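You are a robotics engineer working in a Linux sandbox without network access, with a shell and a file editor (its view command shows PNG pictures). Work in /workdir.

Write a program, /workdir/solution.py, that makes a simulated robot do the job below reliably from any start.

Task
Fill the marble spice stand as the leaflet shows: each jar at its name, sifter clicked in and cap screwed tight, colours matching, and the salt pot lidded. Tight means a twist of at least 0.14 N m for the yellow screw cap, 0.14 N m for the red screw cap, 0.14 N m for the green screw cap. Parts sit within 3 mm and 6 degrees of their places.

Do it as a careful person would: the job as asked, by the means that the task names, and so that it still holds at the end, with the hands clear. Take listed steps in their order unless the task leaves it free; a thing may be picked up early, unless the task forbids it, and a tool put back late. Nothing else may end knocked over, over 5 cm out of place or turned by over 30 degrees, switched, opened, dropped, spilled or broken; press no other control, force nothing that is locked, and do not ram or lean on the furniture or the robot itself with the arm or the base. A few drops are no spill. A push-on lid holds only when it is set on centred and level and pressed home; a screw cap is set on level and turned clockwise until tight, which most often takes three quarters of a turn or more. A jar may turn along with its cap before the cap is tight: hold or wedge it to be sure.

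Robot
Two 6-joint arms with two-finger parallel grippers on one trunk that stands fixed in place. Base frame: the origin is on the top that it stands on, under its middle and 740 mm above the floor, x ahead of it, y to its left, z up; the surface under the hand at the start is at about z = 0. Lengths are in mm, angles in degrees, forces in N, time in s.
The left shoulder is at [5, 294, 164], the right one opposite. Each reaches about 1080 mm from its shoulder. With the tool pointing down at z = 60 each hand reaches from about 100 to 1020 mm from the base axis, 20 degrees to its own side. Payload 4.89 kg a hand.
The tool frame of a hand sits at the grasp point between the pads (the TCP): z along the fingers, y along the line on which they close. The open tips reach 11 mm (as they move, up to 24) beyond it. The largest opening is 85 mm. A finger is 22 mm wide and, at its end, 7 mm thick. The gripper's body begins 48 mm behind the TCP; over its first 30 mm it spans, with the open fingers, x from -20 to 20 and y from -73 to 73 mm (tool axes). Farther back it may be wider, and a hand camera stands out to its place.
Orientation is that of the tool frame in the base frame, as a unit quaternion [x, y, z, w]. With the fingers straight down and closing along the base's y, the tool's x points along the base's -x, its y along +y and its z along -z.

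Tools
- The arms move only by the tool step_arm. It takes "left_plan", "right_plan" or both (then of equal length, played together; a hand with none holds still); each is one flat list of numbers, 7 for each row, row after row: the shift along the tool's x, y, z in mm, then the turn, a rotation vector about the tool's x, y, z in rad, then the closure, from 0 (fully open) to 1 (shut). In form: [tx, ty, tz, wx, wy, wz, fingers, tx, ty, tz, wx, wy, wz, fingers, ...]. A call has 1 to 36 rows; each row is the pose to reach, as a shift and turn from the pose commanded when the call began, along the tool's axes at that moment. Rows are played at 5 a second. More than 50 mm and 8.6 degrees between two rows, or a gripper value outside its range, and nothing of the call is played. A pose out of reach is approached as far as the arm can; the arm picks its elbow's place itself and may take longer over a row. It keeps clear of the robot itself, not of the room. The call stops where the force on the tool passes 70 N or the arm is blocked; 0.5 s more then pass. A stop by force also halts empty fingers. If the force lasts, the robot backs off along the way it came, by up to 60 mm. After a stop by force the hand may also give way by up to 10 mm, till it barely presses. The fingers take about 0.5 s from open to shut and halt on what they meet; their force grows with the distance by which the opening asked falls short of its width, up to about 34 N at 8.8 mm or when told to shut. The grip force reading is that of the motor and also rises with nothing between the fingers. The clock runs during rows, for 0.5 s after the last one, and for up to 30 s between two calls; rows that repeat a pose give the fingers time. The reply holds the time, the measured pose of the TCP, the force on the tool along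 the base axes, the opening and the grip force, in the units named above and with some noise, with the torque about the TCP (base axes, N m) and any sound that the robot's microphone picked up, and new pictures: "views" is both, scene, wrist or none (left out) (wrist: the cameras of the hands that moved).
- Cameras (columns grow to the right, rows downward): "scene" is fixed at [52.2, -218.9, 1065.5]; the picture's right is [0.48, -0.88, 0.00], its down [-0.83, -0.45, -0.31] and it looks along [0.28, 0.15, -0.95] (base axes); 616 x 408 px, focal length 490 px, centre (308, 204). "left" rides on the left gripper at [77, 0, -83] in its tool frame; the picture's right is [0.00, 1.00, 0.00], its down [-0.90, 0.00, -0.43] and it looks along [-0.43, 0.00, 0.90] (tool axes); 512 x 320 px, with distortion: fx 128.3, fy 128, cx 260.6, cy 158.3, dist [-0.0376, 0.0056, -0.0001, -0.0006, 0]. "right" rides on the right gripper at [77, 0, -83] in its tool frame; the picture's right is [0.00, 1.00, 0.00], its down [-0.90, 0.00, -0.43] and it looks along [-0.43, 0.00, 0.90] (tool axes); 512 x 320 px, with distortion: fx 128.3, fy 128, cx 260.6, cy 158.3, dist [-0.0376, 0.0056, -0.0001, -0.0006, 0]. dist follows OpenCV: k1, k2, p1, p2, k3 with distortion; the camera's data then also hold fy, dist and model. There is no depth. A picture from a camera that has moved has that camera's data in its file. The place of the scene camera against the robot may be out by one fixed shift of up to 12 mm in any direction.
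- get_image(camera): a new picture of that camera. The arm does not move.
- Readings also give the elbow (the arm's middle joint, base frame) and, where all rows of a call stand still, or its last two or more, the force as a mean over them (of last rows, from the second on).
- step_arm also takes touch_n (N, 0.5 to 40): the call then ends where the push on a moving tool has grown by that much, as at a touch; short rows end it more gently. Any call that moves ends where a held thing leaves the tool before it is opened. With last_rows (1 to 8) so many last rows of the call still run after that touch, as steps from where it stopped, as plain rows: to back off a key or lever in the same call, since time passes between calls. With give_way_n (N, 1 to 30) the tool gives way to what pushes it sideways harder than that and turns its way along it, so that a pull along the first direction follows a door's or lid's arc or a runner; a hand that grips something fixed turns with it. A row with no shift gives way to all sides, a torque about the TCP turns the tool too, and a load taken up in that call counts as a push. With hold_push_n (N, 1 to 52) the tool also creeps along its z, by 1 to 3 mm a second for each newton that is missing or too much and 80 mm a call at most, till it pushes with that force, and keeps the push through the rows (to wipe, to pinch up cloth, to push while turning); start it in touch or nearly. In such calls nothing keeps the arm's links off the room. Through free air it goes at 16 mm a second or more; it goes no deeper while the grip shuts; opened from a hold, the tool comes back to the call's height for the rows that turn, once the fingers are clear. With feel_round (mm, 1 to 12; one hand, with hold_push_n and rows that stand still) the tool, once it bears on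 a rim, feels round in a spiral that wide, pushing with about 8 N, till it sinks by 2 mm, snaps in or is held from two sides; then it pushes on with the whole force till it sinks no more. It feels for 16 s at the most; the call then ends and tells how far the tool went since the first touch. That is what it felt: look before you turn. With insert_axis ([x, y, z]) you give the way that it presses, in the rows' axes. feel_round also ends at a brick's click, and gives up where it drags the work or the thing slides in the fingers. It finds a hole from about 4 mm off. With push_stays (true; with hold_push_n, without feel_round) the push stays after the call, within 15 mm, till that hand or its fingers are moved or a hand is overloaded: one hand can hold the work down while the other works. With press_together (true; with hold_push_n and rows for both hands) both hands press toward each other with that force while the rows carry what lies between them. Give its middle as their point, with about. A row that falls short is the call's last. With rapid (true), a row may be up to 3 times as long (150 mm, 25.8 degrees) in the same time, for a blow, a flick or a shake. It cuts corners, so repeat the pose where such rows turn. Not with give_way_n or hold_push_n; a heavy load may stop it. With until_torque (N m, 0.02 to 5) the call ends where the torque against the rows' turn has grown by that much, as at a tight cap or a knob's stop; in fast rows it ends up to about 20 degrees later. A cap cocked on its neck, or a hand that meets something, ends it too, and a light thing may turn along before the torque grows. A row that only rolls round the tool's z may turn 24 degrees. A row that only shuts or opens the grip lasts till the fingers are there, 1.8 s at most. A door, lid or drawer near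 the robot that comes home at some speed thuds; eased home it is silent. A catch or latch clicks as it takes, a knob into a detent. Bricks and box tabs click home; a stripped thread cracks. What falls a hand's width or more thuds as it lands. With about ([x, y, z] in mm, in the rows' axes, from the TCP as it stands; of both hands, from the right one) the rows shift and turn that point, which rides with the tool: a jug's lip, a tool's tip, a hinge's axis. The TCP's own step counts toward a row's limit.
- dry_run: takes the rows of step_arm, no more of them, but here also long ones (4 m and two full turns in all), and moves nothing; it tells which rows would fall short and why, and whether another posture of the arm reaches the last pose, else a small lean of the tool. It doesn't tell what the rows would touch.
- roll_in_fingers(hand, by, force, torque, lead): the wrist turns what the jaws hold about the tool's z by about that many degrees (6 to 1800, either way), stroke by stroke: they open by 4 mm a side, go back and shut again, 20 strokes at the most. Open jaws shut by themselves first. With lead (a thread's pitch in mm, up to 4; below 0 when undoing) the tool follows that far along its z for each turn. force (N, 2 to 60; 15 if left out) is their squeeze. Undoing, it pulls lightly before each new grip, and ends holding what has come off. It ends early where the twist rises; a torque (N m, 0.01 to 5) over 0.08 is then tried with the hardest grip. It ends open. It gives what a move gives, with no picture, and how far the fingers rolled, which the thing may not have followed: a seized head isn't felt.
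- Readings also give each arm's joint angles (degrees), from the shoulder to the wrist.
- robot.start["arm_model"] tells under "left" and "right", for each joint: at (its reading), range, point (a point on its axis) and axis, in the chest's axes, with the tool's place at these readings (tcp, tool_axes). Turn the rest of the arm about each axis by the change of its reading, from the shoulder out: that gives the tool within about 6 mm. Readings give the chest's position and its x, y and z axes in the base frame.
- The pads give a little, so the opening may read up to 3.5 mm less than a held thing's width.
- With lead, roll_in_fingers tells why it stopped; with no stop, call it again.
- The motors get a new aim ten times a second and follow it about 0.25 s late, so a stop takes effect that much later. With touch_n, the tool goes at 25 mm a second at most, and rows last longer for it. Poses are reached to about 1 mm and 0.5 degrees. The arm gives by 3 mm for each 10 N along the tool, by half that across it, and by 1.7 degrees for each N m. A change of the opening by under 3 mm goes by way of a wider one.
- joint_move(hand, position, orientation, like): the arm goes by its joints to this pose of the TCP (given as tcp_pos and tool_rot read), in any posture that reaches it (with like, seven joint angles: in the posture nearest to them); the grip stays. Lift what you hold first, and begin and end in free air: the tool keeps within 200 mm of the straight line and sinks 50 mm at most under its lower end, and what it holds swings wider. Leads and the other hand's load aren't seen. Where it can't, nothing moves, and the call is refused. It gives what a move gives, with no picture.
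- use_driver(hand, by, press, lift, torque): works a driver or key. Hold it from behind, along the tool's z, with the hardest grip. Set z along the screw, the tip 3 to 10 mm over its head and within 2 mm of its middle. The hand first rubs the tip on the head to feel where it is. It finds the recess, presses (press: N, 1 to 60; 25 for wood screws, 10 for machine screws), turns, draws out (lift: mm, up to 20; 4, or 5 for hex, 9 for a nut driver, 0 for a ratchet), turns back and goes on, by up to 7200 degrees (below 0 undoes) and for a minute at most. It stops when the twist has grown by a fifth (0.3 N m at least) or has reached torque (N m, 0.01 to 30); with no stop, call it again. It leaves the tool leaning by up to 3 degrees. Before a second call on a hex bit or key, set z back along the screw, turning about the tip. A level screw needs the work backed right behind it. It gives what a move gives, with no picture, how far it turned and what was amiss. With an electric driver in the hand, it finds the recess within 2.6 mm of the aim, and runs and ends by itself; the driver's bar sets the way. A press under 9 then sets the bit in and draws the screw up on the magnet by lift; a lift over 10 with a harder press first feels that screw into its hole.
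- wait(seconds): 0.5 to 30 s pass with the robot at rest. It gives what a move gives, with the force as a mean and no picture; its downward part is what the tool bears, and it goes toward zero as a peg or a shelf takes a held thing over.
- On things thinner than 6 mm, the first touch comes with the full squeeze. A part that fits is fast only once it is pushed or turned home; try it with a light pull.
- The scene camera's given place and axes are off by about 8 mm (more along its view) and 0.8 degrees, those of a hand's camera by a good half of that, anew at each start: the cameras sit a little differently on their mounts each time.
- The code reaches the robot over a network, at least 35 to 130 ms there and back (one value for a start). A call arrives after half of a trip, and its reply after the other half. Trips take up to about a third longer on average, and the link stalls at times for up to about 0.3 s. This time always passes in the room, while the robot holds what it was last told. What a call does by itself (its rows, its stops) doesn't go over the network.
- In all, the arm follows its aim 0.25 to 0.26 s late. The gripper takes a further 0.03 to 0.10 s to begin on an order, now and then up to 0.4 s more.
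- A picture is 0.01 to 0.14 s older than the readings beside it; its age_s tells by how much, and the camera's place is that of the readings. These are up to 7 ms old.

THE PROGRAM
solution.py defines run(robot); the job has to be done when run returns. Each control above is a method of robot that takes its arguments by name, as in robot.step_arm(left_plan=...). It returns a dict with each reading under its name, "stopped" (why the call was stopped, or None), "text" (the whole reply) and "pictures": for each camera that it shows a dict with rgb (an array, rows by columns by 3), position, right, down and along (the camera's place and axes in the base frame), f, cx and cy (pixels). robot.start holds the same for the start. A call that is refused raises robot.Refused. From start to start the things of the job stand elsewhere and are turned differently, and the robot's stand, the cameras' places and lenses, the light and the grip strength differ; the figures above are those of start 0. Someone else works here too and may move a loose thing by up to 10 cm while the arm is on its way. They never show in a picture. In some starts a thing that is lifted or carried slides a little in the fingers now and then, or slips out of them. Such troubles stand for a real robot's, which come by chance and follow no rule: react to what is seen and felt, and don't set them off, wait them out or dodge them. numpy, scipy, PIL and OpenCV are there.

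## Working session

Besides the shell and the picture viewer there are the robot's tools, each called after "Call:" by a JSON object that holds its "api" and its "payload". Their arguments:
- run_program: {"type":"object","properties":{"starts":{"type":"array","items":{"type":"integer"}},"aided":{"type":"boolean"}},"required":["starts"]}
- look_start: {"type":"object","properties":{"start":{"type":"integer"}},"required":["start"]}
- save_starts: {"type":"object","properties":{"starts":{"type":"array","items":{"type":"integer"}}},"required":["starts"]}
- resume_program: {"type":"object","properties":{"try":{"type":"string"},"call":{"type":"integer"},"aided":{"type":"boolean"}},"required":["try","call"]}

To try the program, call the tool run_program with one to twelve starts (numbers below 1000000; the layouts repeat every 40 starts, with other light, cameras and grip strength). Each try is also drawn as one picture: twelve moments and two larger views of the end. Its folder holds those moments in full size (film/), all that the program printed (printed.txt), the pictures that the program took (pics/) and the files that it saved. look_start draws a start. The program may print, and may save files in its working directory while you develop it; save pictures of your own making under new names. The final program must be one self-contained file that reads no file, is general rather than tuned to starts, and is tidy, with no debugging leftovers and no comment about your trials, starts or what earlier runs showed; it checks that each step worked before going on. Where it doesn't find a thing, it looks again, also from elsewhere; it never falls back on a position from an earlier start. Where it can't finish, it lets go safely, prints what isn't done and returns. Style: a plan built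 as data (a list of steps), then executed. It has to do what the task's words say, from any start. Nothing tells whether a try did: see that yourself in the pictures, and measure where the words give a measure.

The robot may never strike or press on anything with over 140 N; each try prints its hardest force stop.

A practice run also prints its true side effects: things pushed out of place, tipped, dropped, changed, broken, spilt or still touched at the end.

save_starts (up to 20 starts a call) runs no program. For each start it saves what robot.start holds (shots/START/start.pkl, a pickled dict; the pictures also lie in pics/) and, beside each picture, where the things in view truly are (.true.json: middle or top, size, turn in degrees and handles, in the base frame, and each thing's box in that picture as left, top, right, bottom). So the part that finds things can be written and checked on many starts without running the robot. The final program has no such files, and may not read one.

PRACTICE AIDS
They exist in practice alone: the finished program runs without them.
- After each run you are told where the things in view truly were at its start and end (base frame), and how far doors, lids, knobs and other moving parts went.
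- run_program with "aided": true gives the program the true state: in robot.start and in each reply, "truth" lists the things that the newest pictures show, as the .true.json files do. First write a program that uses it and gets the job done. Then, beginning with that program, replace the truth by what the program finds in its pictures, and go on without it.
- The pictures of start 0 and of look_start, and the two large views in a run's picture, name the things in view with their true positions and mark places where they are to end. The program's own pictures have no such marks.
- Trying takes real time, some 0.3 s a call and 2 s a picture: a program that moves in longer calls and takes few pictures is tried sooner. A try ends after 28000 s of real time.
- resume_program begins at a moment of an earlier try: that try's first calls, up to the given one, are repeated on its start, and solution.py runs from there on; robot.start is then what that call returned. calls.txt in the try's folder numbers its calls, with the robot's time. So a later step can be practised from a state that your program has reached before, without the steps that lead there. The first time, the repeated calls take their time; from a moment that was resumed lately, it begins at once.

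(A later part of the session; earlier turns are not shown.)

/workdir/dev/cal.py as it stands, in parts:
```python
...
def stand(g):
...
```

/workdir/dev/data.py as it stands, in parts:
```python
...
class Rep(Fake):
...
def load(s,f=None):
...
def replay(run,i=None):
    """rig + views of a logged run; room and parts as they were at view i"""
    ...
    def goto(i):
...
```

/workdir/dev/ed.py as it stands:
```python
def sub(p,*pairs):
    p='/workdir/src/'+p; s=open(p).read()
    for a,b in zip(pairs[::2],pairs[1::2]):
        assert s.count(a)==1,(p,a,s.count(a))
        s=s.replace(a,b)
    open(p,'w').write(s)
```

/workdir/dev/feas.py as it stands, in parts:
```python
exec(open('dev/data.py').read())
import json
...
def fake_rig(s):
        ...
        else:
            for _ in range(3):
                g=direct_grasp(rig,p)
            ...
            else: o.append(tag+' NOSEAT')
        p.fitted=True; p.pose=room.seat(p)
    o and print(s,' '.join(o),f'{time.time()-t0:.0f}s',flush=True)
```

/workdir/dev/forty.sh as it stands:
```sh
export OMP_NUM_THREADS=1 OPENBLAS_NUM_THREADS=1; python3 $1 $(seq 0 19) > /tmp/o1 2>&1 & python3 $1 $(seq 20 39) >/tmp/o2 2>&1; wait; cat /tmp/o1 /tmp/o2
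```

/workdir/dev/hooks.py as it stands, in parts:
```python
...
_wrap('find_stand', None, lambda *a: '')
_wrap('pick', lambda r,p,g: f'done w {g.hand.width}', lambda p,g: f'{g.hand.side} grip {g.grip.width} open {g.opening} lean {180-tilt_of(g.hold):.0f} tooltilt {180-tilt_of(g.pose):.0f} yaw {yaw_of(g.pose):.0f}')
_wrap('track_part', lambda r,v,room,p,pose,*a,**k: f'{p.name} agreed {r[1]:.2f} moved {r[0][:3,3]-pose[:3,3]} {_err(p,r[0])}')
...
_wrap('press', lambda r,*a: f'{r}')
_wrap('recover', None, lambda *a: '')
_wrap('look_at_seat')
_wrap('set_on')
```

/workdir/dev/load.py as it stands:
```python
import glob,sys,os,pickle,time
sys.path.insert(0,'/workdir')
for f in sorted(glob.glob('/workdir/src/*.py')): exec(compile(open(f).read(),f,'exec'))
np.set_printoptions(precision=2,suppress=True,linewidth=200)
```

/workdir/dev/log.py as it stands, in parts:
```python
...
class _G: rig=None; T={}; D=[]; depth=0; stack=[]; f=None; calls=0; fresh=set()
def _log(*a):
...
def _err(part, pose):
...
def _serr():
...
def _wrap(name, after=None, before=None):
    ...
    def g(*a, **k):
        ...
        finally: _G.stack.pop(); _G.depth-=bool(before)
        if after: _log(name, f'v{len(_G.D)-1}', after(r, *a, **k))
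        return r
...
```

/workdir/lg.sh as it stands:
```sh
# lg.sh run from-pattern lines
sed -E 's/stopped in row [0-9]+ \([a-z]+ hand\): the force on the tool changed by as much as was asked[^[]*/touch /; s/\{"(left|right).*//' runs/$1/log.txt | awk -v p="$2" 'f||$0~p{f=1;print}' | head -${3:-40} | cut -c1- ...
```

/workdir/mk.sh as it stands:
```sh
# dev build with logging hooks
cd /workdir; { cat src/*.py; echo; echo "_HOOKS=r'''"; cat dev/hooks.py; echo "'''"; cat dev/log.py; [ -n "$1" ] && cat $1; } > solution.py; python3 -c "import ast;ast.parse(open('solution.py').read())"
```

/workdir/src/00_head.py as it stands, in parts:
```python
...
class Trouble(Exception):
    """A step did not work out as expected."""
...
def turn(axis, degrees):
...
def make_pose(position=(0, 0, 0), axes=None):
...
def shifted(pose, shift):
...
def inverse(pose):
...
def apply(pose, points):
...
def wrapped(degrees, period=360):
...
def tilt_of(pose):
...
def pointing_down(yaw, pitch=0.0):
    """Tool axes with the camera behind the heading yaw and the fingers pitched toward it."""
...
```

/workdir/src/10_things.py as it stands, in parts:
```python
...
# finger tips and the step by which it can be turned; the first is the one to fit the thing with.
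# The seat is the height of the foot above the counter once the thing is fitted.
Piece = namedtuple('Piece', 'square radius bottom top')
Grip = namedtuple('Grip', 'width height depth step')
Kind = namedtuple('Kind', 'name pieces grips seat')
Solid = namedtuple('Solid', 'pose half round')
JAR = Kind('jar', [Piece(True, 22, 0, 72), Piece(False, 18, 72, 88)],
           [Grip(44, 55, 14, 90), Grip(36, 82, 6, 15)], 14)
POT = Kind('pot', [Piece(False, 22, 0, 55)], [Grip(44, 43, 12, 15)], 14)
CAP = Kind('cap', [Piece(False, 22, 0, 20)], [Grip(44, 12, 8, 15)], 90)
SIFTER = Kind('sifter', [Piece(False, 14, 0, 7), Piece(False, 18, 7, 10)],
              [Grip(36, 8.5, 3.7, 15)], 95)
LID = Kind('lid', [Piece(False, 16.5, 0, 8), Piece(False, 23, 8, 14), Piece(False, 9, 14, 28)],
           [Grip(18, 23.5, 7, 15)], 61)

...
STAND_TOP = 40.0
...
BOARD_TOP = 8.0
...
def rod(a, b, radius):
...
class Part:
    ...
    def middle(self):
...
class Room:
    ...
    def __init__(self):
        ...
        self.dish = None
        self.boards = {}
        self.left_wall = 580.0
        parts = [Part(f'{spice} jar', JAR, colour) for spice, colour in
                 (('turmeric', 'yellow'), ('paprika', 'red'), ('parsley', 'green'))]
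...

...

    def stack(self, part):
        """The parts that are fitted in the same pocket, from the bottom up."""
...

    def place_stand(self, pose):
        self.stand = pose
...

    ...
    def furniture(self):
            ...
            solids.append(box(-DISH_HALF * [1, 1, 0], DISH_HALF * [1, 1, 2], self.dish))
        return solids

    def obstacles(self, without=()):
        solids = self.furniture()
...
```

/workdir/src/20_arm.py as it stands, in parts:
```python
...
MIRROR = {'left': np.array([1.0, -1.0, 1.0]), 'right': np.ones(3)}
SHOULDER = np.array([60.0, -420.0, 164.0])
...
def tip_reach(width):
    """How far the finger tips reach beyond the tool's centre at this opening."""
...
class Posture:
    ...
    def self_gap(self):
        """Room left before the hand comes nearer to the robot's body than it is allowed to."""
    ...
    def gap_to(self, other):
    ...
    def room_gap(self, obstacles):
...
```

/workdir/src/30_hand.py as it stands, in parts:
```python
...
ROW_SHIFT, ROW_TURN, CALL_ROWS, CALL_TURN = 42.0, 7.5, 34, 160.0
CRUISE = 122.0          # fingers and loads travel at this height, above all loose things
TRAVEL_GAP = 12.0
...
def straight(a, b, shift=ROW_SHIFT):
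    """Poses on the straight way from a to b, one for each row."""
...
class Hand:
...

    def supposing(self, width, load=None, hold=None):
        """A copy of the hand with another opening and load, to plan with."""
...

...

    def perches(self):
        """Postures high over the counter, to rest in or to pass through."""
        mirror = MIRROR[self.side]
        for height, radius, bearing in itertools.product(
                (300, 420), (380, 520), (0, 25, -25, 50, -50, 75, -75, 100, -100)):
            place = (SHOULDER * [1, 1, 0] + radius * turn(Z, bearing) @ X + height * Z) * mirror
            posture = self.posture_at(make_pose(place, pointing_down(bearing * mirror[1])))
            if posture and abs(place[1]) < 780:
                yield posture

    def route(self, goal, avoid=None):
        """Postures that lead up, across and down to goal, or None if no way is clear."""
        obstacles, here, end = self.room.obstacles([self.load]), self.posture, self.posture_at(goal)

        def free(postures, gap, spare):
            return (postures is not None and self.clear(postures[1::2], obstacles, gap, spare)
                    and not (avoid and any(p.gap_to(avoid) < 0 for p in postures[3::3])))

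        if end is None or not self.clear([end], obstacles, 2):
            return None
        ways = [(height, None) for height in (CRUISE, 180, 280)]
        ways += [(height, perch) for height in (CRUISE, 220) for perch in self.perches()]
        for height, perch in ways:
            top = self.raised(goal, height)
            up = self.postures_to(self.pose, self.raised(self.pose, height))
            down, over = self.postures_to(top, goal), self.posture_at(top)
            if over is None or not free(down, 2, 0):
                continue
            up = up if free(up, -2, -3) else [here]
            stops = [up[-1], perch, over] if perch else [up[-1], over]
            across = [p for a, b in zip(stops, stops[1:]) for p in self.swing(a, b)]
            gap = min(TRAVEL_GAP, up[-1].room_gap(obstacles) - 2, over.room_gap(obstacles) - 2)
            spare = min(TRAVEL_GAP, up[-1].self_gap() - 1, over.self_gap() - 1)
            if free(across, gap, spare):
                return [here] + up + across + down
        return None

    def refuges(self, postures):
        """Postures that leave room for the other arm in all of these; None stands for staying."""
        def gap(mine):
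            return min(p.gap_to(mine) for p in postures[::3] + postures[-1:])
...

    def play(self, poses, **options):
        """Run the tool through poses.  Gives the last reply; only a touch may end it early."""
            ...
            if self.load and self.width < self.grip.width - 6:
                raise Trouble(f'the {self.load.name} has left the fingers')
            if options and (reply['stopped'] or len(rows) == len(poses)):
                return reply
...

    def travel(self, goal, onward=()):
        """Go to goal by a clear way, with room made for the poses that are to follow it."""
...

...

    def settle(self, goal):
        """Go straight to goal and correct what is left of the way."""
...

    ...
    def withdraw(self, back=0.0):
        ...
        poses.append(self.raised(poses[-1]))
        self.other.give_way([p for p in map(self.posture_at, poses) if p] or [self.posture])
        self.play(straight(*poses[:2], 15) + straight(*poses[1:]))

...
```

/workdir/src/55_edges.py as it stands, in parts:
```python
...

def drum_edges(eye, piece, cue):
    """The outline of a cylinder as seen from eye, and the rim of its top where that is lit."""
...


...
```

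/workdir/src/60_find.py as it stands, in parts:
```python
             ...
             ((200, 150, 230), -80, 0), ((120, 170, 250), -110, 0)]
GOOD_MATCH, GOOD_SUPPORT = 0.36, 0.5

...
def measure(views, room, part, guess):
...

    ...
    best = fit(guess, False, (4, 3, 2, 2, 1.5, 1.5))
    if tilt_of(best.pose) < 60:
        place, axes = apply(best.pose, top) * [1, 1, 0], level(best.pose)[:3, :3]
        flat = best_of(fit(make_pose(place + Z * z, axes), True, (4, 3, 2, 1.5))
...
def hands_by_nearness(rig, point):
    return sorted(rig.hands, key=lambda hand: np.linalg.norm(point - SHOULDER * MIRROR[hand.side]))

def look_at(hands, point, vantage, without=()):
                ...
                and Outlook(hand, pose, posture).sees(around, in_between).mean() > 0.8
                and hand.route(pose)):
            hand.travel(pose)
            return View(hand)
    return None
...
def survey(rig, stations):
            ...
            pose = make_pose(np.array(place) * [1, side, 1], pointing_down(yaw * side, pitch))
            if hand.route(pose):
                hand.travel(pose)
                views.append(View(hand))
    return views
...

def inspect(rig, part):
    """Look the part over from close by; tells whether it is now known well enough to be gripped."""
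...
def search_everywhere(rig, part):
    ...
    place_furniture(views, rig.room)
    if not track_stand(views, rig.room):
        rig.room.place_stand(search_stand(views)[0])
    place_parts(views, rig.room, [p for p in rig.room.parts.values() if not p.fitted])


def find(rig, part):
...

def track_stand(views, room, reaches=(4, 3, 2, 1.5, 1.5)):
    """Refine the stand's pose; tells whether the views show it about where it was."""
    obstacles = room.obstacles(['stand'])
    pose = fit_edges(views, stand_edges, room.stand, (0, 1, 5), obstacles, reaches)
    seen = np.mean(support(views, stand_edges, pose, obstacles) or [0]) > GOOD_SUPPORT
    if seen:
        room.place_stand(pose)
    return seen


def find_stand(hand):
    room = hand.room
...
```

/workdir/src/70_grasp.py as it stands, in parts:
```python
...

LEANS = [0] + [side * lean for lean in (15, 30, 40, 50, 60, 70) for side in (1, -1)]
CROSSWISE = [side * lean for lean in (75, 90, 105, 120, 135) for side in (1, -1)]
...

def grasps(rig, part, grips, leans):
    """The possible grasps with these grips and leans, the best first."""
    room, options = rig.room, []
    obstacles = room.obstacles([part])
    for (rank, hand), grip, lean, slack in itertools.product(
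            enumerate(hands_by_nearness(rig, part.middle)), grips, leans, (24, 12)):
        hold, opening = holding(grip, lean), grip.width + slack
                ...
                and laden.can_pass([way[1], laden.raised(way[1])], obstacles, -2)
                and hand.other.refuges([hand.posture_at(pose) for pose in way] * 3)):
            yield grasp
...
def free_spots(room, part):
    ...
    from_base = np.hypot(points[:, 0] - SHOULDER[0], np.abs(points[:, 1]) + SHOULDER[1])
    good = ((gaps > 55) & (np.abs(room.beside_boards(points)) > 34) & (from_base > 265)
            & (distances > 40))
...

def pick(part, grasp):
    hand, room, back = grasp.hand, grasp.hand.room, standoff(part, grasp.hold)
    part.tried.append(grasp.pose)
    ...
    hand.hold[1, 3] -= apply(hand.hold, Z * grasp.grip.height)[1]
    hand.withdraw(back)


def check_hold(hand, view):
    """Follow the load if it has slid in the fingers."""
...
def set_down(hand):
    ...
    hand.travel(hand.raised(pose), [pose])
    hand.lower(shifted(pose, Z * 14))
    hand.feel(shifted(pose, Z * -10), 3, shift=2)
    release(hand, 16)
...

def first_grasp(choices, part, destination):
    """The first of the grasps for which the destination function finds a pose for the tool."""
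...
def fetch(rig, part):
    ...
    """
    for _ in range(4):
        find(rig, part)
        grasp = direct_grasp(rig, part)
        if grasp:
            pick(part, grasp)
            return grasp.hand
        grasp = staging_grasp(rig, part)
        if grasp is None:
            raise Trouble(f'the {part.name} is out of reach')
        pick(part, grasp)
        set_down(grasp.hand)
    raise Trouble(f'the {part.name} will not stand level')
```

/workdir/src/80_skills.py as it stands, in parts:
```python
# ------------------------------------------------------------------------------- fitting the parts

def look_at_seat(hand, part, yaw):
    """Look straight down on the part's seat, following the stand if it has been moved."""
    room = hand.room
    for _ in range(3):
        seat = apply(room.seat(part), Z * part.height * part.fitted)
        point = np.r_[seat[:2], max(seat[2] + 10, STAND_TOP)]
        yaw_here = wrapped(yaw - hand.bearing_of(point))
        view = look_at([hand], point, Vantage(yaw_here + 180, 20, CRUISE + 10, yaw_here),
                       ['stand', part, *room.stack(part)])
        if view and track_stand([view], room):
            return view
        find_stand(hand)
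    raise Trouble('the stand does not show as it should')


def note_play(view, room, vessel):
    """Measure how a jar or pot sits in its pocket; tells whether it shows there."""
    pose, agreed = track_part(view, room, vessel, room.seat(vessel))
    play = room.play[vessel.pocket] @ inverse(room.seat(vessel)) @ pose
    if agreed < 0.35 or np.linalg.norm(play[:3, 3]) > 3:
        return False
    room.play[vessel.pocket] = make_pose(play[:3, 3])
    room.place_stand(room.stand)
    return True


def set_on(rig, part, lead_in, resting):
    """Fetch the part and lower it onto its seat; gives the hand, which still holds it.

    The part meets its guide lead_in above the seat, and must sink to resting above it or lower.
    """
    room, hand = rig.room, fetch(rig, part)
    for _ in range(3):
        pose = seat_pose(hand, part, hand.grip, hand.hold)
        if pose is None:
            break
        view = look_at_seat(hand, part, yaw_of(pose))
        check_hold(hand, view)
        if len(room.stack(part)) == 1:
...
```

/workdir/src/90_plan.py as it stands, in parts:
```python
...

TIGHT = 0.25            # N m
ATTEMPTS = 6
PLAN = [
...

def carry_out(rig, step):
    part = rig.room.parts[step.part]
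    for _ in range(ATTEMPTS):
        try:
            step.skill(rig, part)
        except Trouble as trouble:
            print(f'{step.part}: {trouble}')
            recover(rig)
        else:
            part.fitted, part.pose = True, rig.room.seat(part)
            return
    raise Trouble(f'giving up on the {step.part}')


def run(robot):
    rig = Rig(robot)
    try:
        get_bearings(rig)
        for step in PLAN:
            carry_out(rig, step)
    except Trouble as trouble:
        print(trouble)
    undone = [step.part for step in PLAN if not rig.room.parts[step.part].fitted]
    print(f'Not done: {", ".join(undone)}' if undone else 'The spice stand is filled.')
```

```bash
cd /workdir && python3 - <<'EOF'
exec(open('dev/ed.py').read())
s=open('src/30_hand.py').read()
a=s.index('    def perches(self):'); b=s.index('    def play(self')
s=s[:a]+'''    def perches(self):
        """Postures high over the counter, to rest in or to pass through; the first is home."""
        mirror = MIRROR[self.side]
        for height, radius, bearing in itertools.product(
                (300, 440, 600), (380, 520), (0, 25, -25, 50, -50, 75, -75, 100, -100)):
            place = (SHOULDER * [1, 1, 0] + radius * turn(Z, bearing) @ X + height * Z) * mirror
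            posture = self.posture_at(make_pose(place, pointing_down(bearing * mirror[1])))
            if posture and abs(place[1]) < 780:
                yield posture

    def routes(self, goal, avoid=None):
        """Clear ways that lead up, across and down to goal, each as a list of postures."""
        obstacles, here = self.room.obstacles([self.load]), self.posture

        def free(postures, gap, spare):
            return (postures is not None and self.clear(postures[1::2], obstacles, gap, spare)
                    and not (avoid and any(p.gap_to(avoid) < 0 for p in postures[3::3])))

        if not self.clear([self.posture_at(goal)], obstacles, 2):
            return
        legs = []
        for height in (CRUISE, 180, 280):
            top = self.raised(goal, height)
            up = self.postures_to(self.pose, self.raised(self.pose, height))
            down, over = self.postures_to(top, goal), self.posture_at(top)
            if over and free(down, 2, 0):
                legs.append(([here] + (up if free(up, -2, -3) else []), [over] + down))
        for perch, (up, down) in itertools.product([None, *self.perches()], legs):
            stops = [up[-1], perch, down[0]] if perch else [up[-1], down[0]]
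            across = [p for a, b in zip(stops, stops[1:]) for p in self.swing(a, b)]
            gap = min(TRAVEL_GAP, *(p.room_gap(obstacles) - 2 for p in (up[-1], down[0])))
            spare = min(TRAVEL_GAP, *(p.self_gap() - 1 for p in (up[-1], down[0])))
            if free(across, gap, spare):
                yield up + across + down[1:]

    def refuges(self, postures, margin=0.0):
        """Postures that leave room for the other arm in all of these; None stands for staying."""
        def gap(mine):
            return min(p.gap_to(mine) for p in postures[::3] + postures[-1:])

        here, obstacles = self.posture, self.room.obstacles([self.load])
        if gap(here) > margin:
            return [None]
        gaps = {perch: gap(perch) for perch in self.perches() if self.clear([perch], obstacles, 12)}
        return sorted((perch for perch in gaps if gaps[perch] > margin), key=lambda perch:
                      np.abs(perch.joints - here.joints)[:3].sum() - 4 * min(gaps[perch], 80))

    def follow(self, way):
        self.play(thinned([posture.tool for posture in way]))

    def retire(self, perch):
        """Go to the perch if that can be done with the other arm where it is."""
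        way = next(self.routes(perch.tool, self.other.posture), None)
        if way:
            self.follow(way)
        return way is not None

    def give_way(self, postures):
        """Leave room for the other arm in all of these postures; tells whether that worked."""
        return any(perch is None or self.retire(perch) for perch in self.refuges(postures)[:6])

    def claim(self, poses):
        """Have the other arm leave room for this one at all of these poses."""
        postures = [posture for posture in map(self.posture_at, poses) if posture]
        if postures and not self.other.give_way(postures):
            raise Trouble(f'the {self.other.side} arm cannot get out of the way')

'''+s[b:]
a=s.index('    def travel(self'); b=s.index('    def settle(self')
s=s[:a]+'''    def reach(self, goal, onward=()):
        """Go to goal if there is a clear way, with room made for the poses that follow it."""
        ahead = [posture for posture in map(self.posture_at, onward) if posture] * 3
        for way in itertools.islice(self.routes(goal), 8):
            if self.other.give_way(way + ahead):
                self.follow(way)
                return True
        return False

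    def travel(self, goal, onward=()):
        """Go to goal, by way of both arms' homes if they block each other."""
        if not self.reach(goal, onward):
            for hand in (self, self.other, self):
                hand.retire(next(hand.perches()))
            if not self.reach(goal, onward):
                raise Trouble(f'there is no clear way for the {self.side} hand')

    def slide(self, goal, shift=ROW_SHIFT, **options):
        """Go straight to goal."""
        self.claim(straight(self.pose, goal, 20))
        return self.play(straight(self.pose, goal, shift), **options)

'''+s[b:]
s=s.replace('''        self.other.give_way([p for p in map(self.posture_at, poses) if p] or [self.posture])
        self.play(straight(*poses[:2], 15) + straight(*poses[1:]))''','''        poses = straight(*poses[:2], 15) + straight(*poses[1:])
        self.claim(poses)
        self.play(poses)''')
s=s.replace('''    def supposing(self''','''    def distance_to(self, point):
        return np.linalg.norm((point - SHOULDER * MIRROR[self.side])[:2])

    def supposing(self''')
open('src/30_hand.py','w').write(s)
sub('60_find.py',"key=lambda hand: np.linalg.norm(point - SHOULDER * MIRROR[hand.side]))","key=lambda hand: hand.distance_to(point))",
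'''                and hand.route(pose)):
            hand.travel(pose)
''','''                and hand.reach(pose)):
''','''            if hand.route(pose):
                hand.travel(pose)
''','''            if hand.reach(pose):
''')
s=open('src/70_grasp.py').read()
s=s.replace('''def grasps(rig, part, grips, leans):
    """The possible grasps with these grips and leans, the best first."""
    room, options = rig.room, []''','''def grasps(hands, part, grips, leans):
    """The possible grasps with these hands, grips and leans, the best first."""
    room, options = hands[0].room, []''')
s=s.replace('''    for (rank, hand), grip, lean, slack in itertools.product(
            enumerate(hands_by_nearness(rig, part.middle)), grips, leans, (24, 12)):''','''    for (rank, hand), grip, lean, slack in itertools.product(enumerate(hands), grips, leans,
                                                             (24, 12)):''')
s=s.replace("for pose in way] * 3)):","for pose in way] * 3, 15)):")
a=s.index('def first_grasp')
s=s[:a]+'''def handlings(part):
    """Grips, leans and destination for each way to handle the part, the most direct first."""
    main = part.kind.grips[:1]
    if part.flat:
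        yield main, [0], seat_pose
    if tilt_of(part.pose) < 45:
        yield part.kind.grips, LEANS, rest_pose
    else:
        yield main, LEANS, rest_pose
        yield main, CROSSWISE, partial(rest_pose, tilt=90)


def choose_grasp(rig, part):
    """A grasp and whether it serves for the seat; a hand keeps off the other's base if it can."""
    both = hands_by_nearness(rig, part.middle)
    for hands in [both] if both[0].distance_to(part.middle) > 300 else [both[:1], both[1:]]:
        for grips, leans, destination in handlings(part):
            useless = set()
            for grasp in grasps(hands, part, grips, leans):
                key = grasp.hand, grasp.hold.tobytes()
                if key not in useless:
                    if destination(grasp.hand, part, grasp.grip, grasp.hold) is not None:
                        return grasp, destination is seat_pose
                    useless.add(key)
    raise Trouble(f'the {part.name} is out of reach')


def fetch(rig, part):
    """Get the part squarely into a hand that can reach its seat, and give that hand.

    A part that leans, lies or is hard to get at is first stood on a free spot.
    """
    for _ in range(5):
        find(rig, part)
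        grasp, direct = choose_grasp(rig, part)
        pick(part, grasp)
        if direct:
            return grasp.hand
        set_down(grasp.hand)
    raise Trouble(f'the {part.name} will not stand level')
'''
open('src/70_grasp.py','w').write(s)
s=open('dev/feas.py').read()
a=s.index('            for _ in range(3):'); b=s.index('        p.fitted=True')
s=s[:a]+'''            for _ in range(4):
                try:
                    g,direct=choose_grasp(rig,p); h=g.hand; back=standoff(p,g.hold)
                    h.set_fingers(g.opening); top,before,pose=way_in(h,g.pose,back); h.travel(top,[before,pose]); h.slide(before); h.slide(pose); h.set_fingers(g.grip.width)
                    h.load,h.grip,h.hold=p,g.grip,g.hold; h.withdraw(back)
                    if direct:
                        P=seat_pose(h,p,g.grip,g.hold); h.travel(h.raised(P)); h.slide(P); release(h); h.withdraw(); break
                    P=rest_pose(g.hand,p,g.grip,g.hold)
                    if P is None: P=rest_pose(g.hand,p,g.grip,g.hold,90)
                    h.travel(h.raised(P),[P]); h.slide(P); release(h,16); h.withdraw(back)
                except Trouble as e: o.append(f'{tag} {e}'); [setattr(h,'load',None) for h in rig.hands]; break
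                lean=180-tilt_of(g.hold)
                if lean>45 or p.kind.grips.index(g.grip): o.append(f'{tag}({g.hand.side[0]} l{lean:.0f}'+' neck'*p.kind.grips.index(g.grip)+')')
                p.flat=tilt_of(p.pose)<1
            else: o.append(tag+' NOSEAT')
'''+s[b:]
open('dev/feas.py','w').write(s)
EOF
time sh dev/forty.sh dev/feas.py
```

```text
6 turj the left arm cannot get out of the way 16s
12 parj(l l30 neck) 11s
14 papj(l l75) papj(l l50) 13s
21 parj(l l135) parj(l l90) parj(r l50) 18s
26 papj(l l75) papj(l l50) 12s
35 turj(l l105) turj(l l90) turj(r l50) 17s
37 papj(l l70) 11s
38 papj(l l75) 12s
real	4m47.908s
user	8m30.997s
sys	0m5.258s
```

```bash
cd /workdir && python3 - <<'EOF'
exec(open('dev/ed.py').read())
sub('70_grasp.py','from_base > 265','from_base > OWN_GROUND + 10','part.middle) > 300','part.middle) > OWN_GROUND',
"LEANS = [0]","OWN_GROUND = 265.0      # this near to its base an arm is in the way of the other one\nLEANS = [0]")
EOF
cat > /tmp/dbg.py <<'EOF'
__name__='x'
exec(open('dev/feas.py').read())
import traceback
rig=fake_rig(6); room=rig.room; p=room.parts['turmeric jar']; ob=room.obstacles([p]); grip=JAR.grips[0]
print(p.middle,[(q.name,q.middle) for q in room.parts.values() if q.pose is not None and q.middle[1]>0])
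h=rig.left
for lean in CROSSWISE:
    hold=holding(grip,lean)
    for yaw in range(0,360,90):
        pose=spun(p.pose,yaw)@inverse(hold)
        if abs(pose[2,1])<.4 and pose[2,2]<0:
            hh=h.supposing(56); ps=hh.posture_at(pose)
            print('   ',h.side,lean,'tilt %.0f'%(180-tilt_of(pose)),'ground',above_ground(room,pose,(44,56)), None if ps is None else '%s self %.0f room %.0f'%(ps.joints.round(),ps.self_gap(),ps.room_gap(ob)), rest_pose(h,p,grip,hold,90) is not None)
g,direct=choose_grasp(rig,p); h=g.hand; back=standoff(p,g.hold); print(h.side,g.pose)
try:
    h.set_fingers(g.opening); top,before,pose=way_in(h,g.pose,back); h.travel(top,[before,pose]); print(h.other.posture.joints);h.slide(before); h.slide(pose); h.set_fingers(g.grip.width)
    h.load,h.grip,h.hold=p,g.grip,g.hold; h.withdraw(back)
    P=rest_pose(g.hand,p,g.grip,g.hold,90); print(P)
    h.travel(h.raised(P),[P]);print(h.other.posture.joints); h.slide(P); release(h,16); h.withdraw(back)
except Trouble: traceback.print_exc()
EOF
python3 /tmp/dbg.py 2>&1 | head -60
```

```text
[142.62 240.53  22.94] [('turmeric jar', array([142.62, 240.53,  22.94])), ('paprika jar', array([407., 288.,  52.])), ('parsley jar', array([223., 303.,  52.])), ('salt pot', array([363., 191.,  33.]))]
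    left 75 tilt 16 ground True None True
    left -75 tilt 16 ground True None True
    left 90 tilt 1 ground True None True
    left -90 tilt 1 ground True None True
    left 105 tilt 14 ground True None True
    left -105 tilt 14 ground True [ 19. -31. 159. 113.  88.  11.] self -31 room 18 True
    left 120 tilt 29 ground True None True
    left -120 tilt 29 ground True [ 17. -16. 152. 107.  86.   7.] self -5 room 1 True
    left 135 tilt 44 ground True None False
    left -135 tilt 44 ground True [ 15.  -2. 145. 100.  86.   5.] self 28 room -15 True
right [[ -0.92   0.15   0.35 128.96]
 [  0.14   0.99  -0.05 242.54]
 [ -0.35   0.01  -0.94  30.28]
 [  0.     0.     0.     1.  ]]
[ 79.35  -5.68  55.08  49.4   90.   -20.65]
[[ -0.81   0.5    0.3  208.11]
 [  0.47   0.87  -0.17 146.86]
 [ -0.34   0.    -0.94  29.5 ]
 [  0.     0.     0.     1.  ]]
[ 79.35  -5.68  55.08  49.4   90.   -20.65]
```

```bash
cd /workdir && cat > /tmp/m.py <<'EOF'
exec(open('dev/data.py').read())
def stand_ends(eye):
    e=stand_edges(eye); return Edges(*(f[np.abs(e.outward[:,0])>.5] for f in e))
for run in ('015_start0','015_start4','015_start1'):
    rig,V=replay(run); room=rig.room; o=[]; L=[]
    for i,v in enumerate(V):
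        if v.tag.endswith('look_at_seat'):
            rig.goto(i); ob=room.obstacles(['stand']); track_stand([v],room)
            a=support([v],stand_edges,room.stand,ob)[0]; b=support([v],stand_ends,room.stand,ob)
            P=fit_edges([v],stand_edges,room.stand@make_pose(X*20),(0,1,5),ob,(4,3,2,1.5,1.5))
            o.append([a,b[0] if b else -1,support([v],stand_edges,P,ob)[0],(support([v],stand_ends,P,ob) or [-1])[0]])
        if v.tag.endswith('inspect') and V[i-2].tag.endswith('inspect') and not (i+1<len(V) and V[i+1].tag.endswith('inspect')):
            rig.goto(i); W=V[i-2:i+1]
            for p in room.parts.values():
                if not p.fitted and p.pose is not None:
                    sh=best_views(W,p.middle,room.obstacles([p]),3)
                    if len(sh)>=2: L.append((np.linalg.norm(sh[0].eye-p.middle),likeness(sh,part_sketch(p),p.pose[None])[0],likeness(sh,part_sketch(p),shifted(p.pose,X*30)[None])[0]))
    o=np.array(o); print(run,'min',o.min(0),'max',o.max(0)); L=np.array(L)
    for lo,hi in ((0,250),(250,350),(350,450),(450,900)):
        m=(L[:,0]>lo)&(L[:,0]<=hi)
        if m.any(): print('  ',lo,hi,m.sum(),'true',np.percentile(L[m,1],[0,10,50]),'shifted',np.percentile(L[m,2],[50,90,100]))
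EOF
python3 /tmp/m.py
```

```text
015_start0 min [0.99 1.   0.6  0.  ] max [1.   1.   0.78 0.44]
   0 250 34 true [0.53 0.69 0.87] shifted [0.01 0.11 0.18]
   250 350 8 true [0.74 0.77 0.87] shifted [0.04 0.2  0.23]
   350 450 2 true [0.75 0.76 0.78] shifted [0.07 0.08 0.08]
   450 900 4 true [0.59 0.61 0.72] shifted [-0.03  0.01  0.03]
015_start4 min [0.98 0.84 0.61 0.  ] max [1.   1.   0.79 0.44]
   0 250 31 true [0.24 0.62 0.88] shifted [0.01 0.11 0.23]
   250 350 6 true [0.67 0.7  0.91] shifted [-0.03  0.13  0.16]
   350 450 1 true [0.92 0.92 0.92] shifted [0.02 0.02 0.02]
   450 900 8 true [0.64 0.7  0.84] shifted [-0.08 -0.01 -0.  ]
015_start1 min [0.96 0.94 0.62 0.  ] max [1.   1.   0.72 0.18]
   0 250 6 true [0.66 0.69 0.88] shifted [0.11 0.18 0.18]
   450 900 1 true [0.65 0.65 0.65] shifted [-0.21 -0.21 -0.21]
```

```bash
cd /workdir && python3 - <<'EOF'
exec(open('dev/ed.py').read())
sub('10_things.py','''# The seat is the height of the foot above the counter once the thing is fitted.
''','''# The seat is the height of the foot above the counter once the thing is fitted.  On its way there
# the thing meets its guide lead_in above the seat, and it comes to rest at most resting above it.
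''',"'name pieces grips seat')","'name pieces grips seat lead_in resting')",
"Grip(36, 82, 6, 15)], 14)","Grip(36, 82, 6, 15)], 14, 26, 3)",
"[Grip(44, 43, 12, 15)], 14)","[Grip(44, 43, 12, 15)], 14, 26, 3)",
"[Grip(44, 12, 8, 15)], 90)","[Grip(44, 12, 8, 15)], 90, 15, 7)",
"[Grip(36, 8.5, 3.7, 15)], 95)","[Grip(36, 8.5, 3.7, 15)], 95, 7, 4.5)",
"[Grip(18, 23.5, 7, 15)], 61)","[Grip(18, 23.5, 7, 15)], 61, 8, 4)",
"        self.boards = {}\n","        self.boards = {}\n        self.touched = []\n",
"        return solids\n\n    def obstacles","        return solids + self.touched\n\n    def obstacles")
sub('55_edges.py','''def drum_edges(''','''def stand_ends(eye):
    """Those edges of the stand that tell its place lengthwise."""
    edges = stand_edges(eye)
    return Edges(*(field[np.abs(edges.outward[:, 0]) > 0.5] for field in edges))


def drum_edges(''')
sub('60_find.py','''    seen = np.mean(support(views, stand_edges, pose, obstacles) or [0]) > GOOD_SUPPORT
''','''    seen = all(np.mean(support(views, shape, pose, obstacles) or [0]) > GOOD_SUPPORT
               for shape in (stand_edges, stand_ends))
''','''def inspect(rig, part):''','''def review(views, room, parts):
    """Follow the stand and those of the parts that the views show to have been moved."""
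    if len(best_views(views, apply(room.stand, Z * STAND_TOP), room.obstacles(['stand']), 3)) >= 2:
        if likeness(views, stand_sketch(), room.stand[None])[0] < FAINT_LIKENESS:
            locate_stand(views, room)
    for part in parts:
        shown = best_views(views, part.middle, room.obstacles([part]), 3)
        if len(shown) >= 2 and likeness(shown, part_sketch(part), part.pose[None]) < FAINT_LIKENESS:
            match = best_of(candidates(views, room, part, part.middle))
            if match and match.score > GOOD_MATCH / 2:
                adopt(match)


def inspect(rig, part):''',
'''        return False
    match = best_of([measure(''','''        return False
    review(views, rig.room, [p for p in rig.room.loose_parts() if p is not part])
    match = best_of([measure(''',
"GOOD_MATCH, GOOD_SUPPORT = 0.36, 0.5","GOOD_MATCH, GOOD_SUPPORT, FAINT_LIKENESS = 0.36, 0.55, 0.35",
'''        rig.room.place_stand(search_stand(views)[0])
    place_parts''','''        locate_stand(views, rig.room)
    place_parts''',
'''def find_stand(hand):''','''def locate_stand(views, room):
    """Search the views for the stand; tells whether they show it."""
    pose = fit_edges(views, stand_edges, search_stand(views)[0], (0, 1, 5), None, (8, 6, 4))
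    return track_stand(views, room, pose)


def find_stand(hand):''',
'''        room.place_stand(search_stand(views)[0])
        if track_stand(views, room, (8, 6, 4, 3, 2, 1.5, 1.5)):
            return
''','''        if locate_stand(views, room):
            return
''','''def track_stand(views, room, reaches=(4, 3, 2, 1.5, 1.5)):
    """Refine the stand's pose; tells whether the views show it about where it was."""
    obstacles = room.obstacles(['stand'])
    pose = fit_edges(views, stand_edges, room.stand, (0, 1, 5), obstacles, reaches)
''','''def track_stand(views, room, guess):
    """Refine the stand's pose; tells whether the views show it about where it is guessed."""
    before = room.stand
    room.place_stand(guess)
    obstacles = room.obstacles(['stand'])
    pose = fit_edges(views, stand_edges, guess, (0, 1, 5), obstacles, (4, 3, 2, 1.5, 1.5))
''','''    if seen:
        room.place_stand(pose)
''','''    room.place_stand(pose if seen else before)
''',"track_stand(views, rig.room):","track_stand(views, rig.room, rig.room.stand):",
"    if tilt_of(best.pose) < 60:\n","    if tilt_of(best.pose) < 60 and best.pose[2, 3] < BOARD_TOP + 30:\n")
sub('10_things.py','''    def stack(self, part):''','''    def loose_parts(self):
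        return [part for part in self.parts.values() if part.pose is not None and not part.fitted]

    def stack(self, part):''')
s=open('src/70_grasp.py').read()
s=s.replace('''def pick(part, grasp):
''','''def take(part, grasp):
    """Close the fingers on the part, checking on the way that it is still there."""
''').replace('''[1]
    hand.withdraw(back)

''','''[1]

''').replace("obstacles = room.obstacles([part])\n    for (rank","obstacles = room.obstacles([part, *room.under(part)])\n    for (rank")
s=s.replace('''    hand.lower(shifted(pose, Z * 14))
    hand.feel(''','''    if hand.feel(shifted(pose, Z * 14)):
        spot = apply(pose @ hand.hold, Z * part.height / 2) * [1, 1, 0]
        hand.room.touched.append(rod(spot, spot + Z * 30, 30))
        raise Trouble('something stands on the spot that seemed free')
    hand.feel(''')
s=s[:s.index('def fetch(')].rstrip()+'\n\n\n'
open('src/70_grasp.py','w').write(s)
sub('10_things.py','''    def place_stand(self''','''    def under(self, part):
        """The parts that this one lies on, if it lies on top of its jar or pot."""
        near = np.linalg.norm(part.pose[:3, 3] - self.seat(part)[:3, 3]) < 25
        return self.stack(part) if near else []

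    def place_stand(self''')
open('src/80_skills.py','w').write('''# ------------------------------------------------------------------------------- fitting the parts

TIGHT = 0.25            # N m
THREAD_PITCH = 3.0


def look_at_seat(hand, part, yaw):
    """Look straight down on the part's seat, following the stand if it has been moved."""
    room = hand.room
    for _ in range(3):
        seat = apply(room.seat(part), Z * part.height * part.fitted)
        point = np.r_[seat[:2], max(seat[2] + 10, STAND_TOP)]
        yaw_here = wrapped(yaw - hand.bearing_of(point))
        view = look_at([hand], point, Vantage(yaw_here + 180, 20, CRUISE + 10, yaw_here),
                       ['stand', part, *room.stack(part)])
        if view and track_stand([view], room, room.stand):
            return view
        find_stand(hand)
    raise Trouble('the stand does not show as it should')


def note_play(view, room, vessel):
    """Measure how a jar or pot sits in its pocket; tells whether it shows there."""
    pose, agreed = track_part(view, room, vessel, room.seat(vessel))
    play = room.play[vessel.pocket] @ inverse(room.seat(vessel)) @ pose
    if agreed < 0.35 or np.linalg.norm(play[:3, 3]) > 3:
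        return False
    room.play[vessel.pocket] = make_pose(play[:3, 3])
    room.place_stand(room.stand)
    return True


def lower_onto_seat(hand):
    """Lower the load till it rests on its seat, feeling round for the way in if it catches."""
    room, part, kind = hand.room, hand.load, hand.load.kind
    for _ in range(3):
        pose = seat_pose(hand, part, hand.grip, hand.hold)
        if pose is None:
            break
        view = look_at_seat(hand, part, yaw_of(pose))
        check_hold(hand, view)
        if len(room.stack(part)) == 1:
            note_play(view, room, room.stack(part)[0])
        pose = seat_pose(hand, part, hand.grip, hand.hold)
        if pose is None:
            break
        hand.travel(hand.raised(pose, max(CRUISE, kind.seat + kind.lead_in + 15)))
        hover = shifted(pose, Z * (kind.lead_in + 5))
        if not hand.feel(hover):
            hand.settle(hover)
            touched = hand.feel(shifted(pose, Z * -7), 7, shift=3)
            if touched and hand.pose[2, 3] - pose[2, 3] > kind.resting:
                hand.play([hand.pose], hold_push_n=10, feel_round=3)
            if touched and -4 < hand.pose[2, 3] - pose[2, 3] <= kind.resting:
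                return
        hand.withdraw()
    raise Trouble(f'the {part.name} does not go onto its seat')


def seated_grasp(rig, part):
    """A grasp for the part if it rests on its seat already, else None."""
    offset, grip = inverse(rig.room.seat(part)) @ part.pose, part.kind.grips[0]
    if np.hypot(*offset[:2, 3]) < 3 and abs(offset[2, 3]) < part.kind.resting and tilt_of(offset) < 5:
        for hand in hands_by_nearness(rig, part.middle):
            pose = seat_pose(hand, part, grip, holding(grip, 0))
            if pose is not None:
                pose = shifted(pose, Z * max(offset[2, 3], 0))
                return Grasp(hand, grip, grip.width + 12, pose, holding(grip, 0))
    return None


def set_on(rig, part):
    """Bring the part onto its seat; gives the hand, which still holds it there.

    A part that leans, lies or is hard to get at is first stood on a free spot.
    """
    for _ in range(5):
        find(rig, part)
        grasp = seated_grasp(rig, part)
        if grasp:
            take(part, grasp)
            return grasp.hand
        grasp, direct = choose_grasp(rig, part)
        take(part, grasp)
        grasp.hand.withdraw(standoff(part, grasp.hold))
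        if direct:
            lower_onto_seat(grasp.hand)
            return grasp.hand
        set_down(grasp.hand)
    raise Trouble(f'the {part.name} will not stand level')


def press(hand, part, force):
    """Press on the part with shut fingers; gives how far it then stands proud of its seat."""
    top = apply(hand.room.seat(part), Z * (part.height + tip_reach(0)))
    pose = make_pose(top, pointing_down(yaw_of(hand.pose)))
    hand.slide(shifted(pose, Z * 14))
    hand.set_fingers(0)
    hand.settle(shifted(pose, Z * 14))
    hand.feel(shifted(pose, Z * (-4 - force / 3)), force, shift=2)
    proud = hand.pose[2, 3] - pose[2, 3]
    hand.withdraw()
    return proud


def roll(hand, degrees):
    """Turn the cap between the fingers; tells whether it became tight."""
    reply = hand.rig.call('roll_in_fingers', hand=hand.side, by=degrees, force=25,
                          torque=TIGHT if degrees > 0 else 4 * TIGHT,
                          lead=THREAD_PITCH * np.sign(degrees))
    return 'torque asked for' in str(reply['stopped'])


def stand_in_pocket(rig, part):
    hand = set_on(rig, part)
    release(hand)
    hand.withdraw()
    part.fitted = True
    if not note_play(look_at_seat(hand, part, yaw_of(hand.pose)), rig.room, part):
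        raise Trouble(f'the {part.name} does not show in its pocket')


def click_in(rig, part):
    hand = set_on(rig, part)
    release(hand)
    if abs(press(hand, part, 15)) > 1.2:
        raise Trouble(f'the {part.name} has not clicked in')


def screw_tight(rig, part):
    hand = set_on(rig, part)
    grip_pose = hand.pose
    tight = roll(hand, 900) or roll(hand, 360)
    part.pose, hand.load, hand.opening = rig.room.seat(part), None, hand.width
    proud = press(hand, part, 6)
    if tight and proud > 1.5:
        unscrew(hand, part, grip_pose)
        raise Trouble(f'the {part.name} has jammed on its neck')
    if not tight or proud < -2.5:
        raise Trouble(f'the {part.name} is not tight')


def unscrew(hand, part, pose):
    hand.set_fingers(hand.grip.width + 16)
    hand.lower(pose)
    roll(hand, -720)
    if abs(hand.width - hand.grip.width) < 3:
        hand.load, hand.opening = part, 0.0
    else:
        hand.opening = hand.width


def press_home(rig, part):
    hand = set_on(rig, part)
    release(hand)
    if abs(press(hand, part, 30)) > 1.5:
        raise Trouble(f'the {part.name} is not home')


def recover(rig):
    """Bring both hands, empty, to cruising height."""
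    for hand in rig.hands:
        if hand.load:
            hand.withdraw()
            set_down(hand)
        if hand.opening == 0 and hand.width > 2:
            hand.set_fingers(hand.width + 14)
        if hand.underside(hand.pose) < CRUISE - 5:
            hand.withdraw(15)


''')
sub('30_hand.py','''                raise Trouble(f'the {self.load.name} has left the fingers')
''','''                part, self.load = self.load, None
                part.pose, part.flat = make_pose(self.pose[:3, 3] * [1, 1, 0]), False
                raise Trouble(f'the {part.name} has left the fingers')
''')
s=open('src/90_plan.py').read()
s=s.replace("TIGHT = 0.25            # N m\n","")
s=s[:s.index('def carry_out')]+'''def carry_out(rig, step):
    part = rig.room.parts[step.part]
    for _ in range(ATTEMPTS):
        try:
            recover(rig)
            step.skill(rig, part)
        except Trouble as trouble:
            part.fitted = False
            print(f'{step.part}: {trouble}')
        else:
            part.fitted, part.pose = True, rig.room.seat(part)
            return
    raise Trouble(f'giving up on the {step.part}')


def clear_hands(rig):
    """Let go of what is held, on the counter, and take both hands home."""
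    for _ in range(3):
        try:
            recover(rig)
            for hand in rig.hands + rig.hands[:1]:
                hand.retire(next(hand.perches()))
            return
        except Trouble as trouble:
            print(trouble)


def run(robot):
    rig = Rig(robot)
    try:
        get_bearings(rig)
        for step in PLAN:
            carry_out(rig, step)
    except Trouble as trouble:
        print(trouble)
    clear_hands(rig)
    undone = [step.part for step in PLAN if not rig.room.parts[step.part].fitted]
    print(f'Not done: {", ".join(undone)}' if undone else 'The spice stand is filled.')
'''
open('src/90_plan.py','w').write(s)
s=open('dev/hooks.py').read()
s=s.replace("_wrap('pick'","_wrap('take'").replace("_wrap('recover', None, lambda *a: '')\n","_wrap('locate_stand', lambda r,*a: f'{r} {_serr()}')\n_wrap('adopt', lambda r,m: f'{m.part.name} score {m.score:.2f} {m.part.middle} {_err(m.part,m.pose)}' if 'review' in _G.stack or 'search_around' in _G.stack else None)\n_wrap('review')\n")
open('dev/hooks.py','w').write(s)
s=open('dev/log.py').read()
s=s.replace("if after: _log(name, f'v{len(_G.D)-1}', after(r, *a, **k))","msg=after and after(r, *a, **k)\n        if msg: _log(name, f'v{len(_G.D)-1}', msg)")
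open('dev/log.py','w').write(s)
EOF
cat > /tmp/m.py <<'EOF'
exec(open('dev/data.py').read())
for run in ('015_start0','015_start4'):
    rig,V=replay(run); room=rig.room; L=[]
    for i,v in enumerate(V):
        if v.tag.endswith('inspect') and V[i-2].tag.endswith('inspect') and not (i+1<len(V) and V[i+1].tag.endswith('inspect')):
            rig.goto(i); W=V[i-2:i+1]; n=len(best_views(W,apply(room.stand,Z*40),room.obstacles(['stand']),3))
            L.append((n,*likeness(W,stand_sketch(),np.array([room.stand,room.stand@make_pose(X*40),room.stand@make_pose(Y*30)]))))
    print(np.array(L).T)
EOF
python3 /tmp/m.py; sh mk.sh
```

```text
[[1.   1.   0.   0.   0.   0.   0.   0.   0.   0.   0.   0.   0.  ]
 [1.04 0.9  0.82 0.82 0.83 0.73 0.9  0.77 0.86 0.75 0.48 0.39 0.59]
 [0.14 0.12 0.27 0.02 0.02 0.15 0.08 0.1  0.13 0.09 0.25 0.18 0.11]
 [0.21 0.12 0.12 0.15 0.24 0.13 0.19 0.2  0.1  0.11 0.24 0.09 0.22]]
[[ 3.    2.    0.    0.    0.    0.    0.    0.    0.    0.    0.    0.    0.  ]
 [ 1.07  0.87  0.8   0.77  0.82  0.72  0.76  0.67  0.91  0.84  0.52  0.51  0.56]
 [ 0.04  0.12  0.19  0.2  -0.13 -0.05 -0.05  0.06 -0.04 -0.04 -0.   -0.03  0.07]
 [ 0.09  0.15  0.12 -0.06  0.21  0.24  0.16  0.17  0.1   0.19  0.18  0.18  0.15]]
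```

```bash
cd /workdir && python3 - <<'EOF'
exec(open('dev/ed.py').read())
sub('60_find.py','''    if len(best_views(views, apply(room.stand, Z * STAND_TOP), room.obstacles(['stand']), 3)) >= 2:
        if likeness(views, stand_sketch(), room.stand[None])[0] < FAINT_LIKENESS:
            locate_stand(views, room)
''','''    if likeness(views, stand_sketch(), room.stand[None]) < FAINT_LIKENESS:
        locate_stand(views, room)
''',"0.36, 0.55, 0.35","0.36, 0.55, 0.33")
sub('80_skills.py','track_stand([view], room, room.stand)','track_stand([view], room, room.stand)')
EOF
sh mk.sh; python3 -m pyflakes solution.py 2>&1 | head
```

```text
python3.13: No module named pyflakes
```

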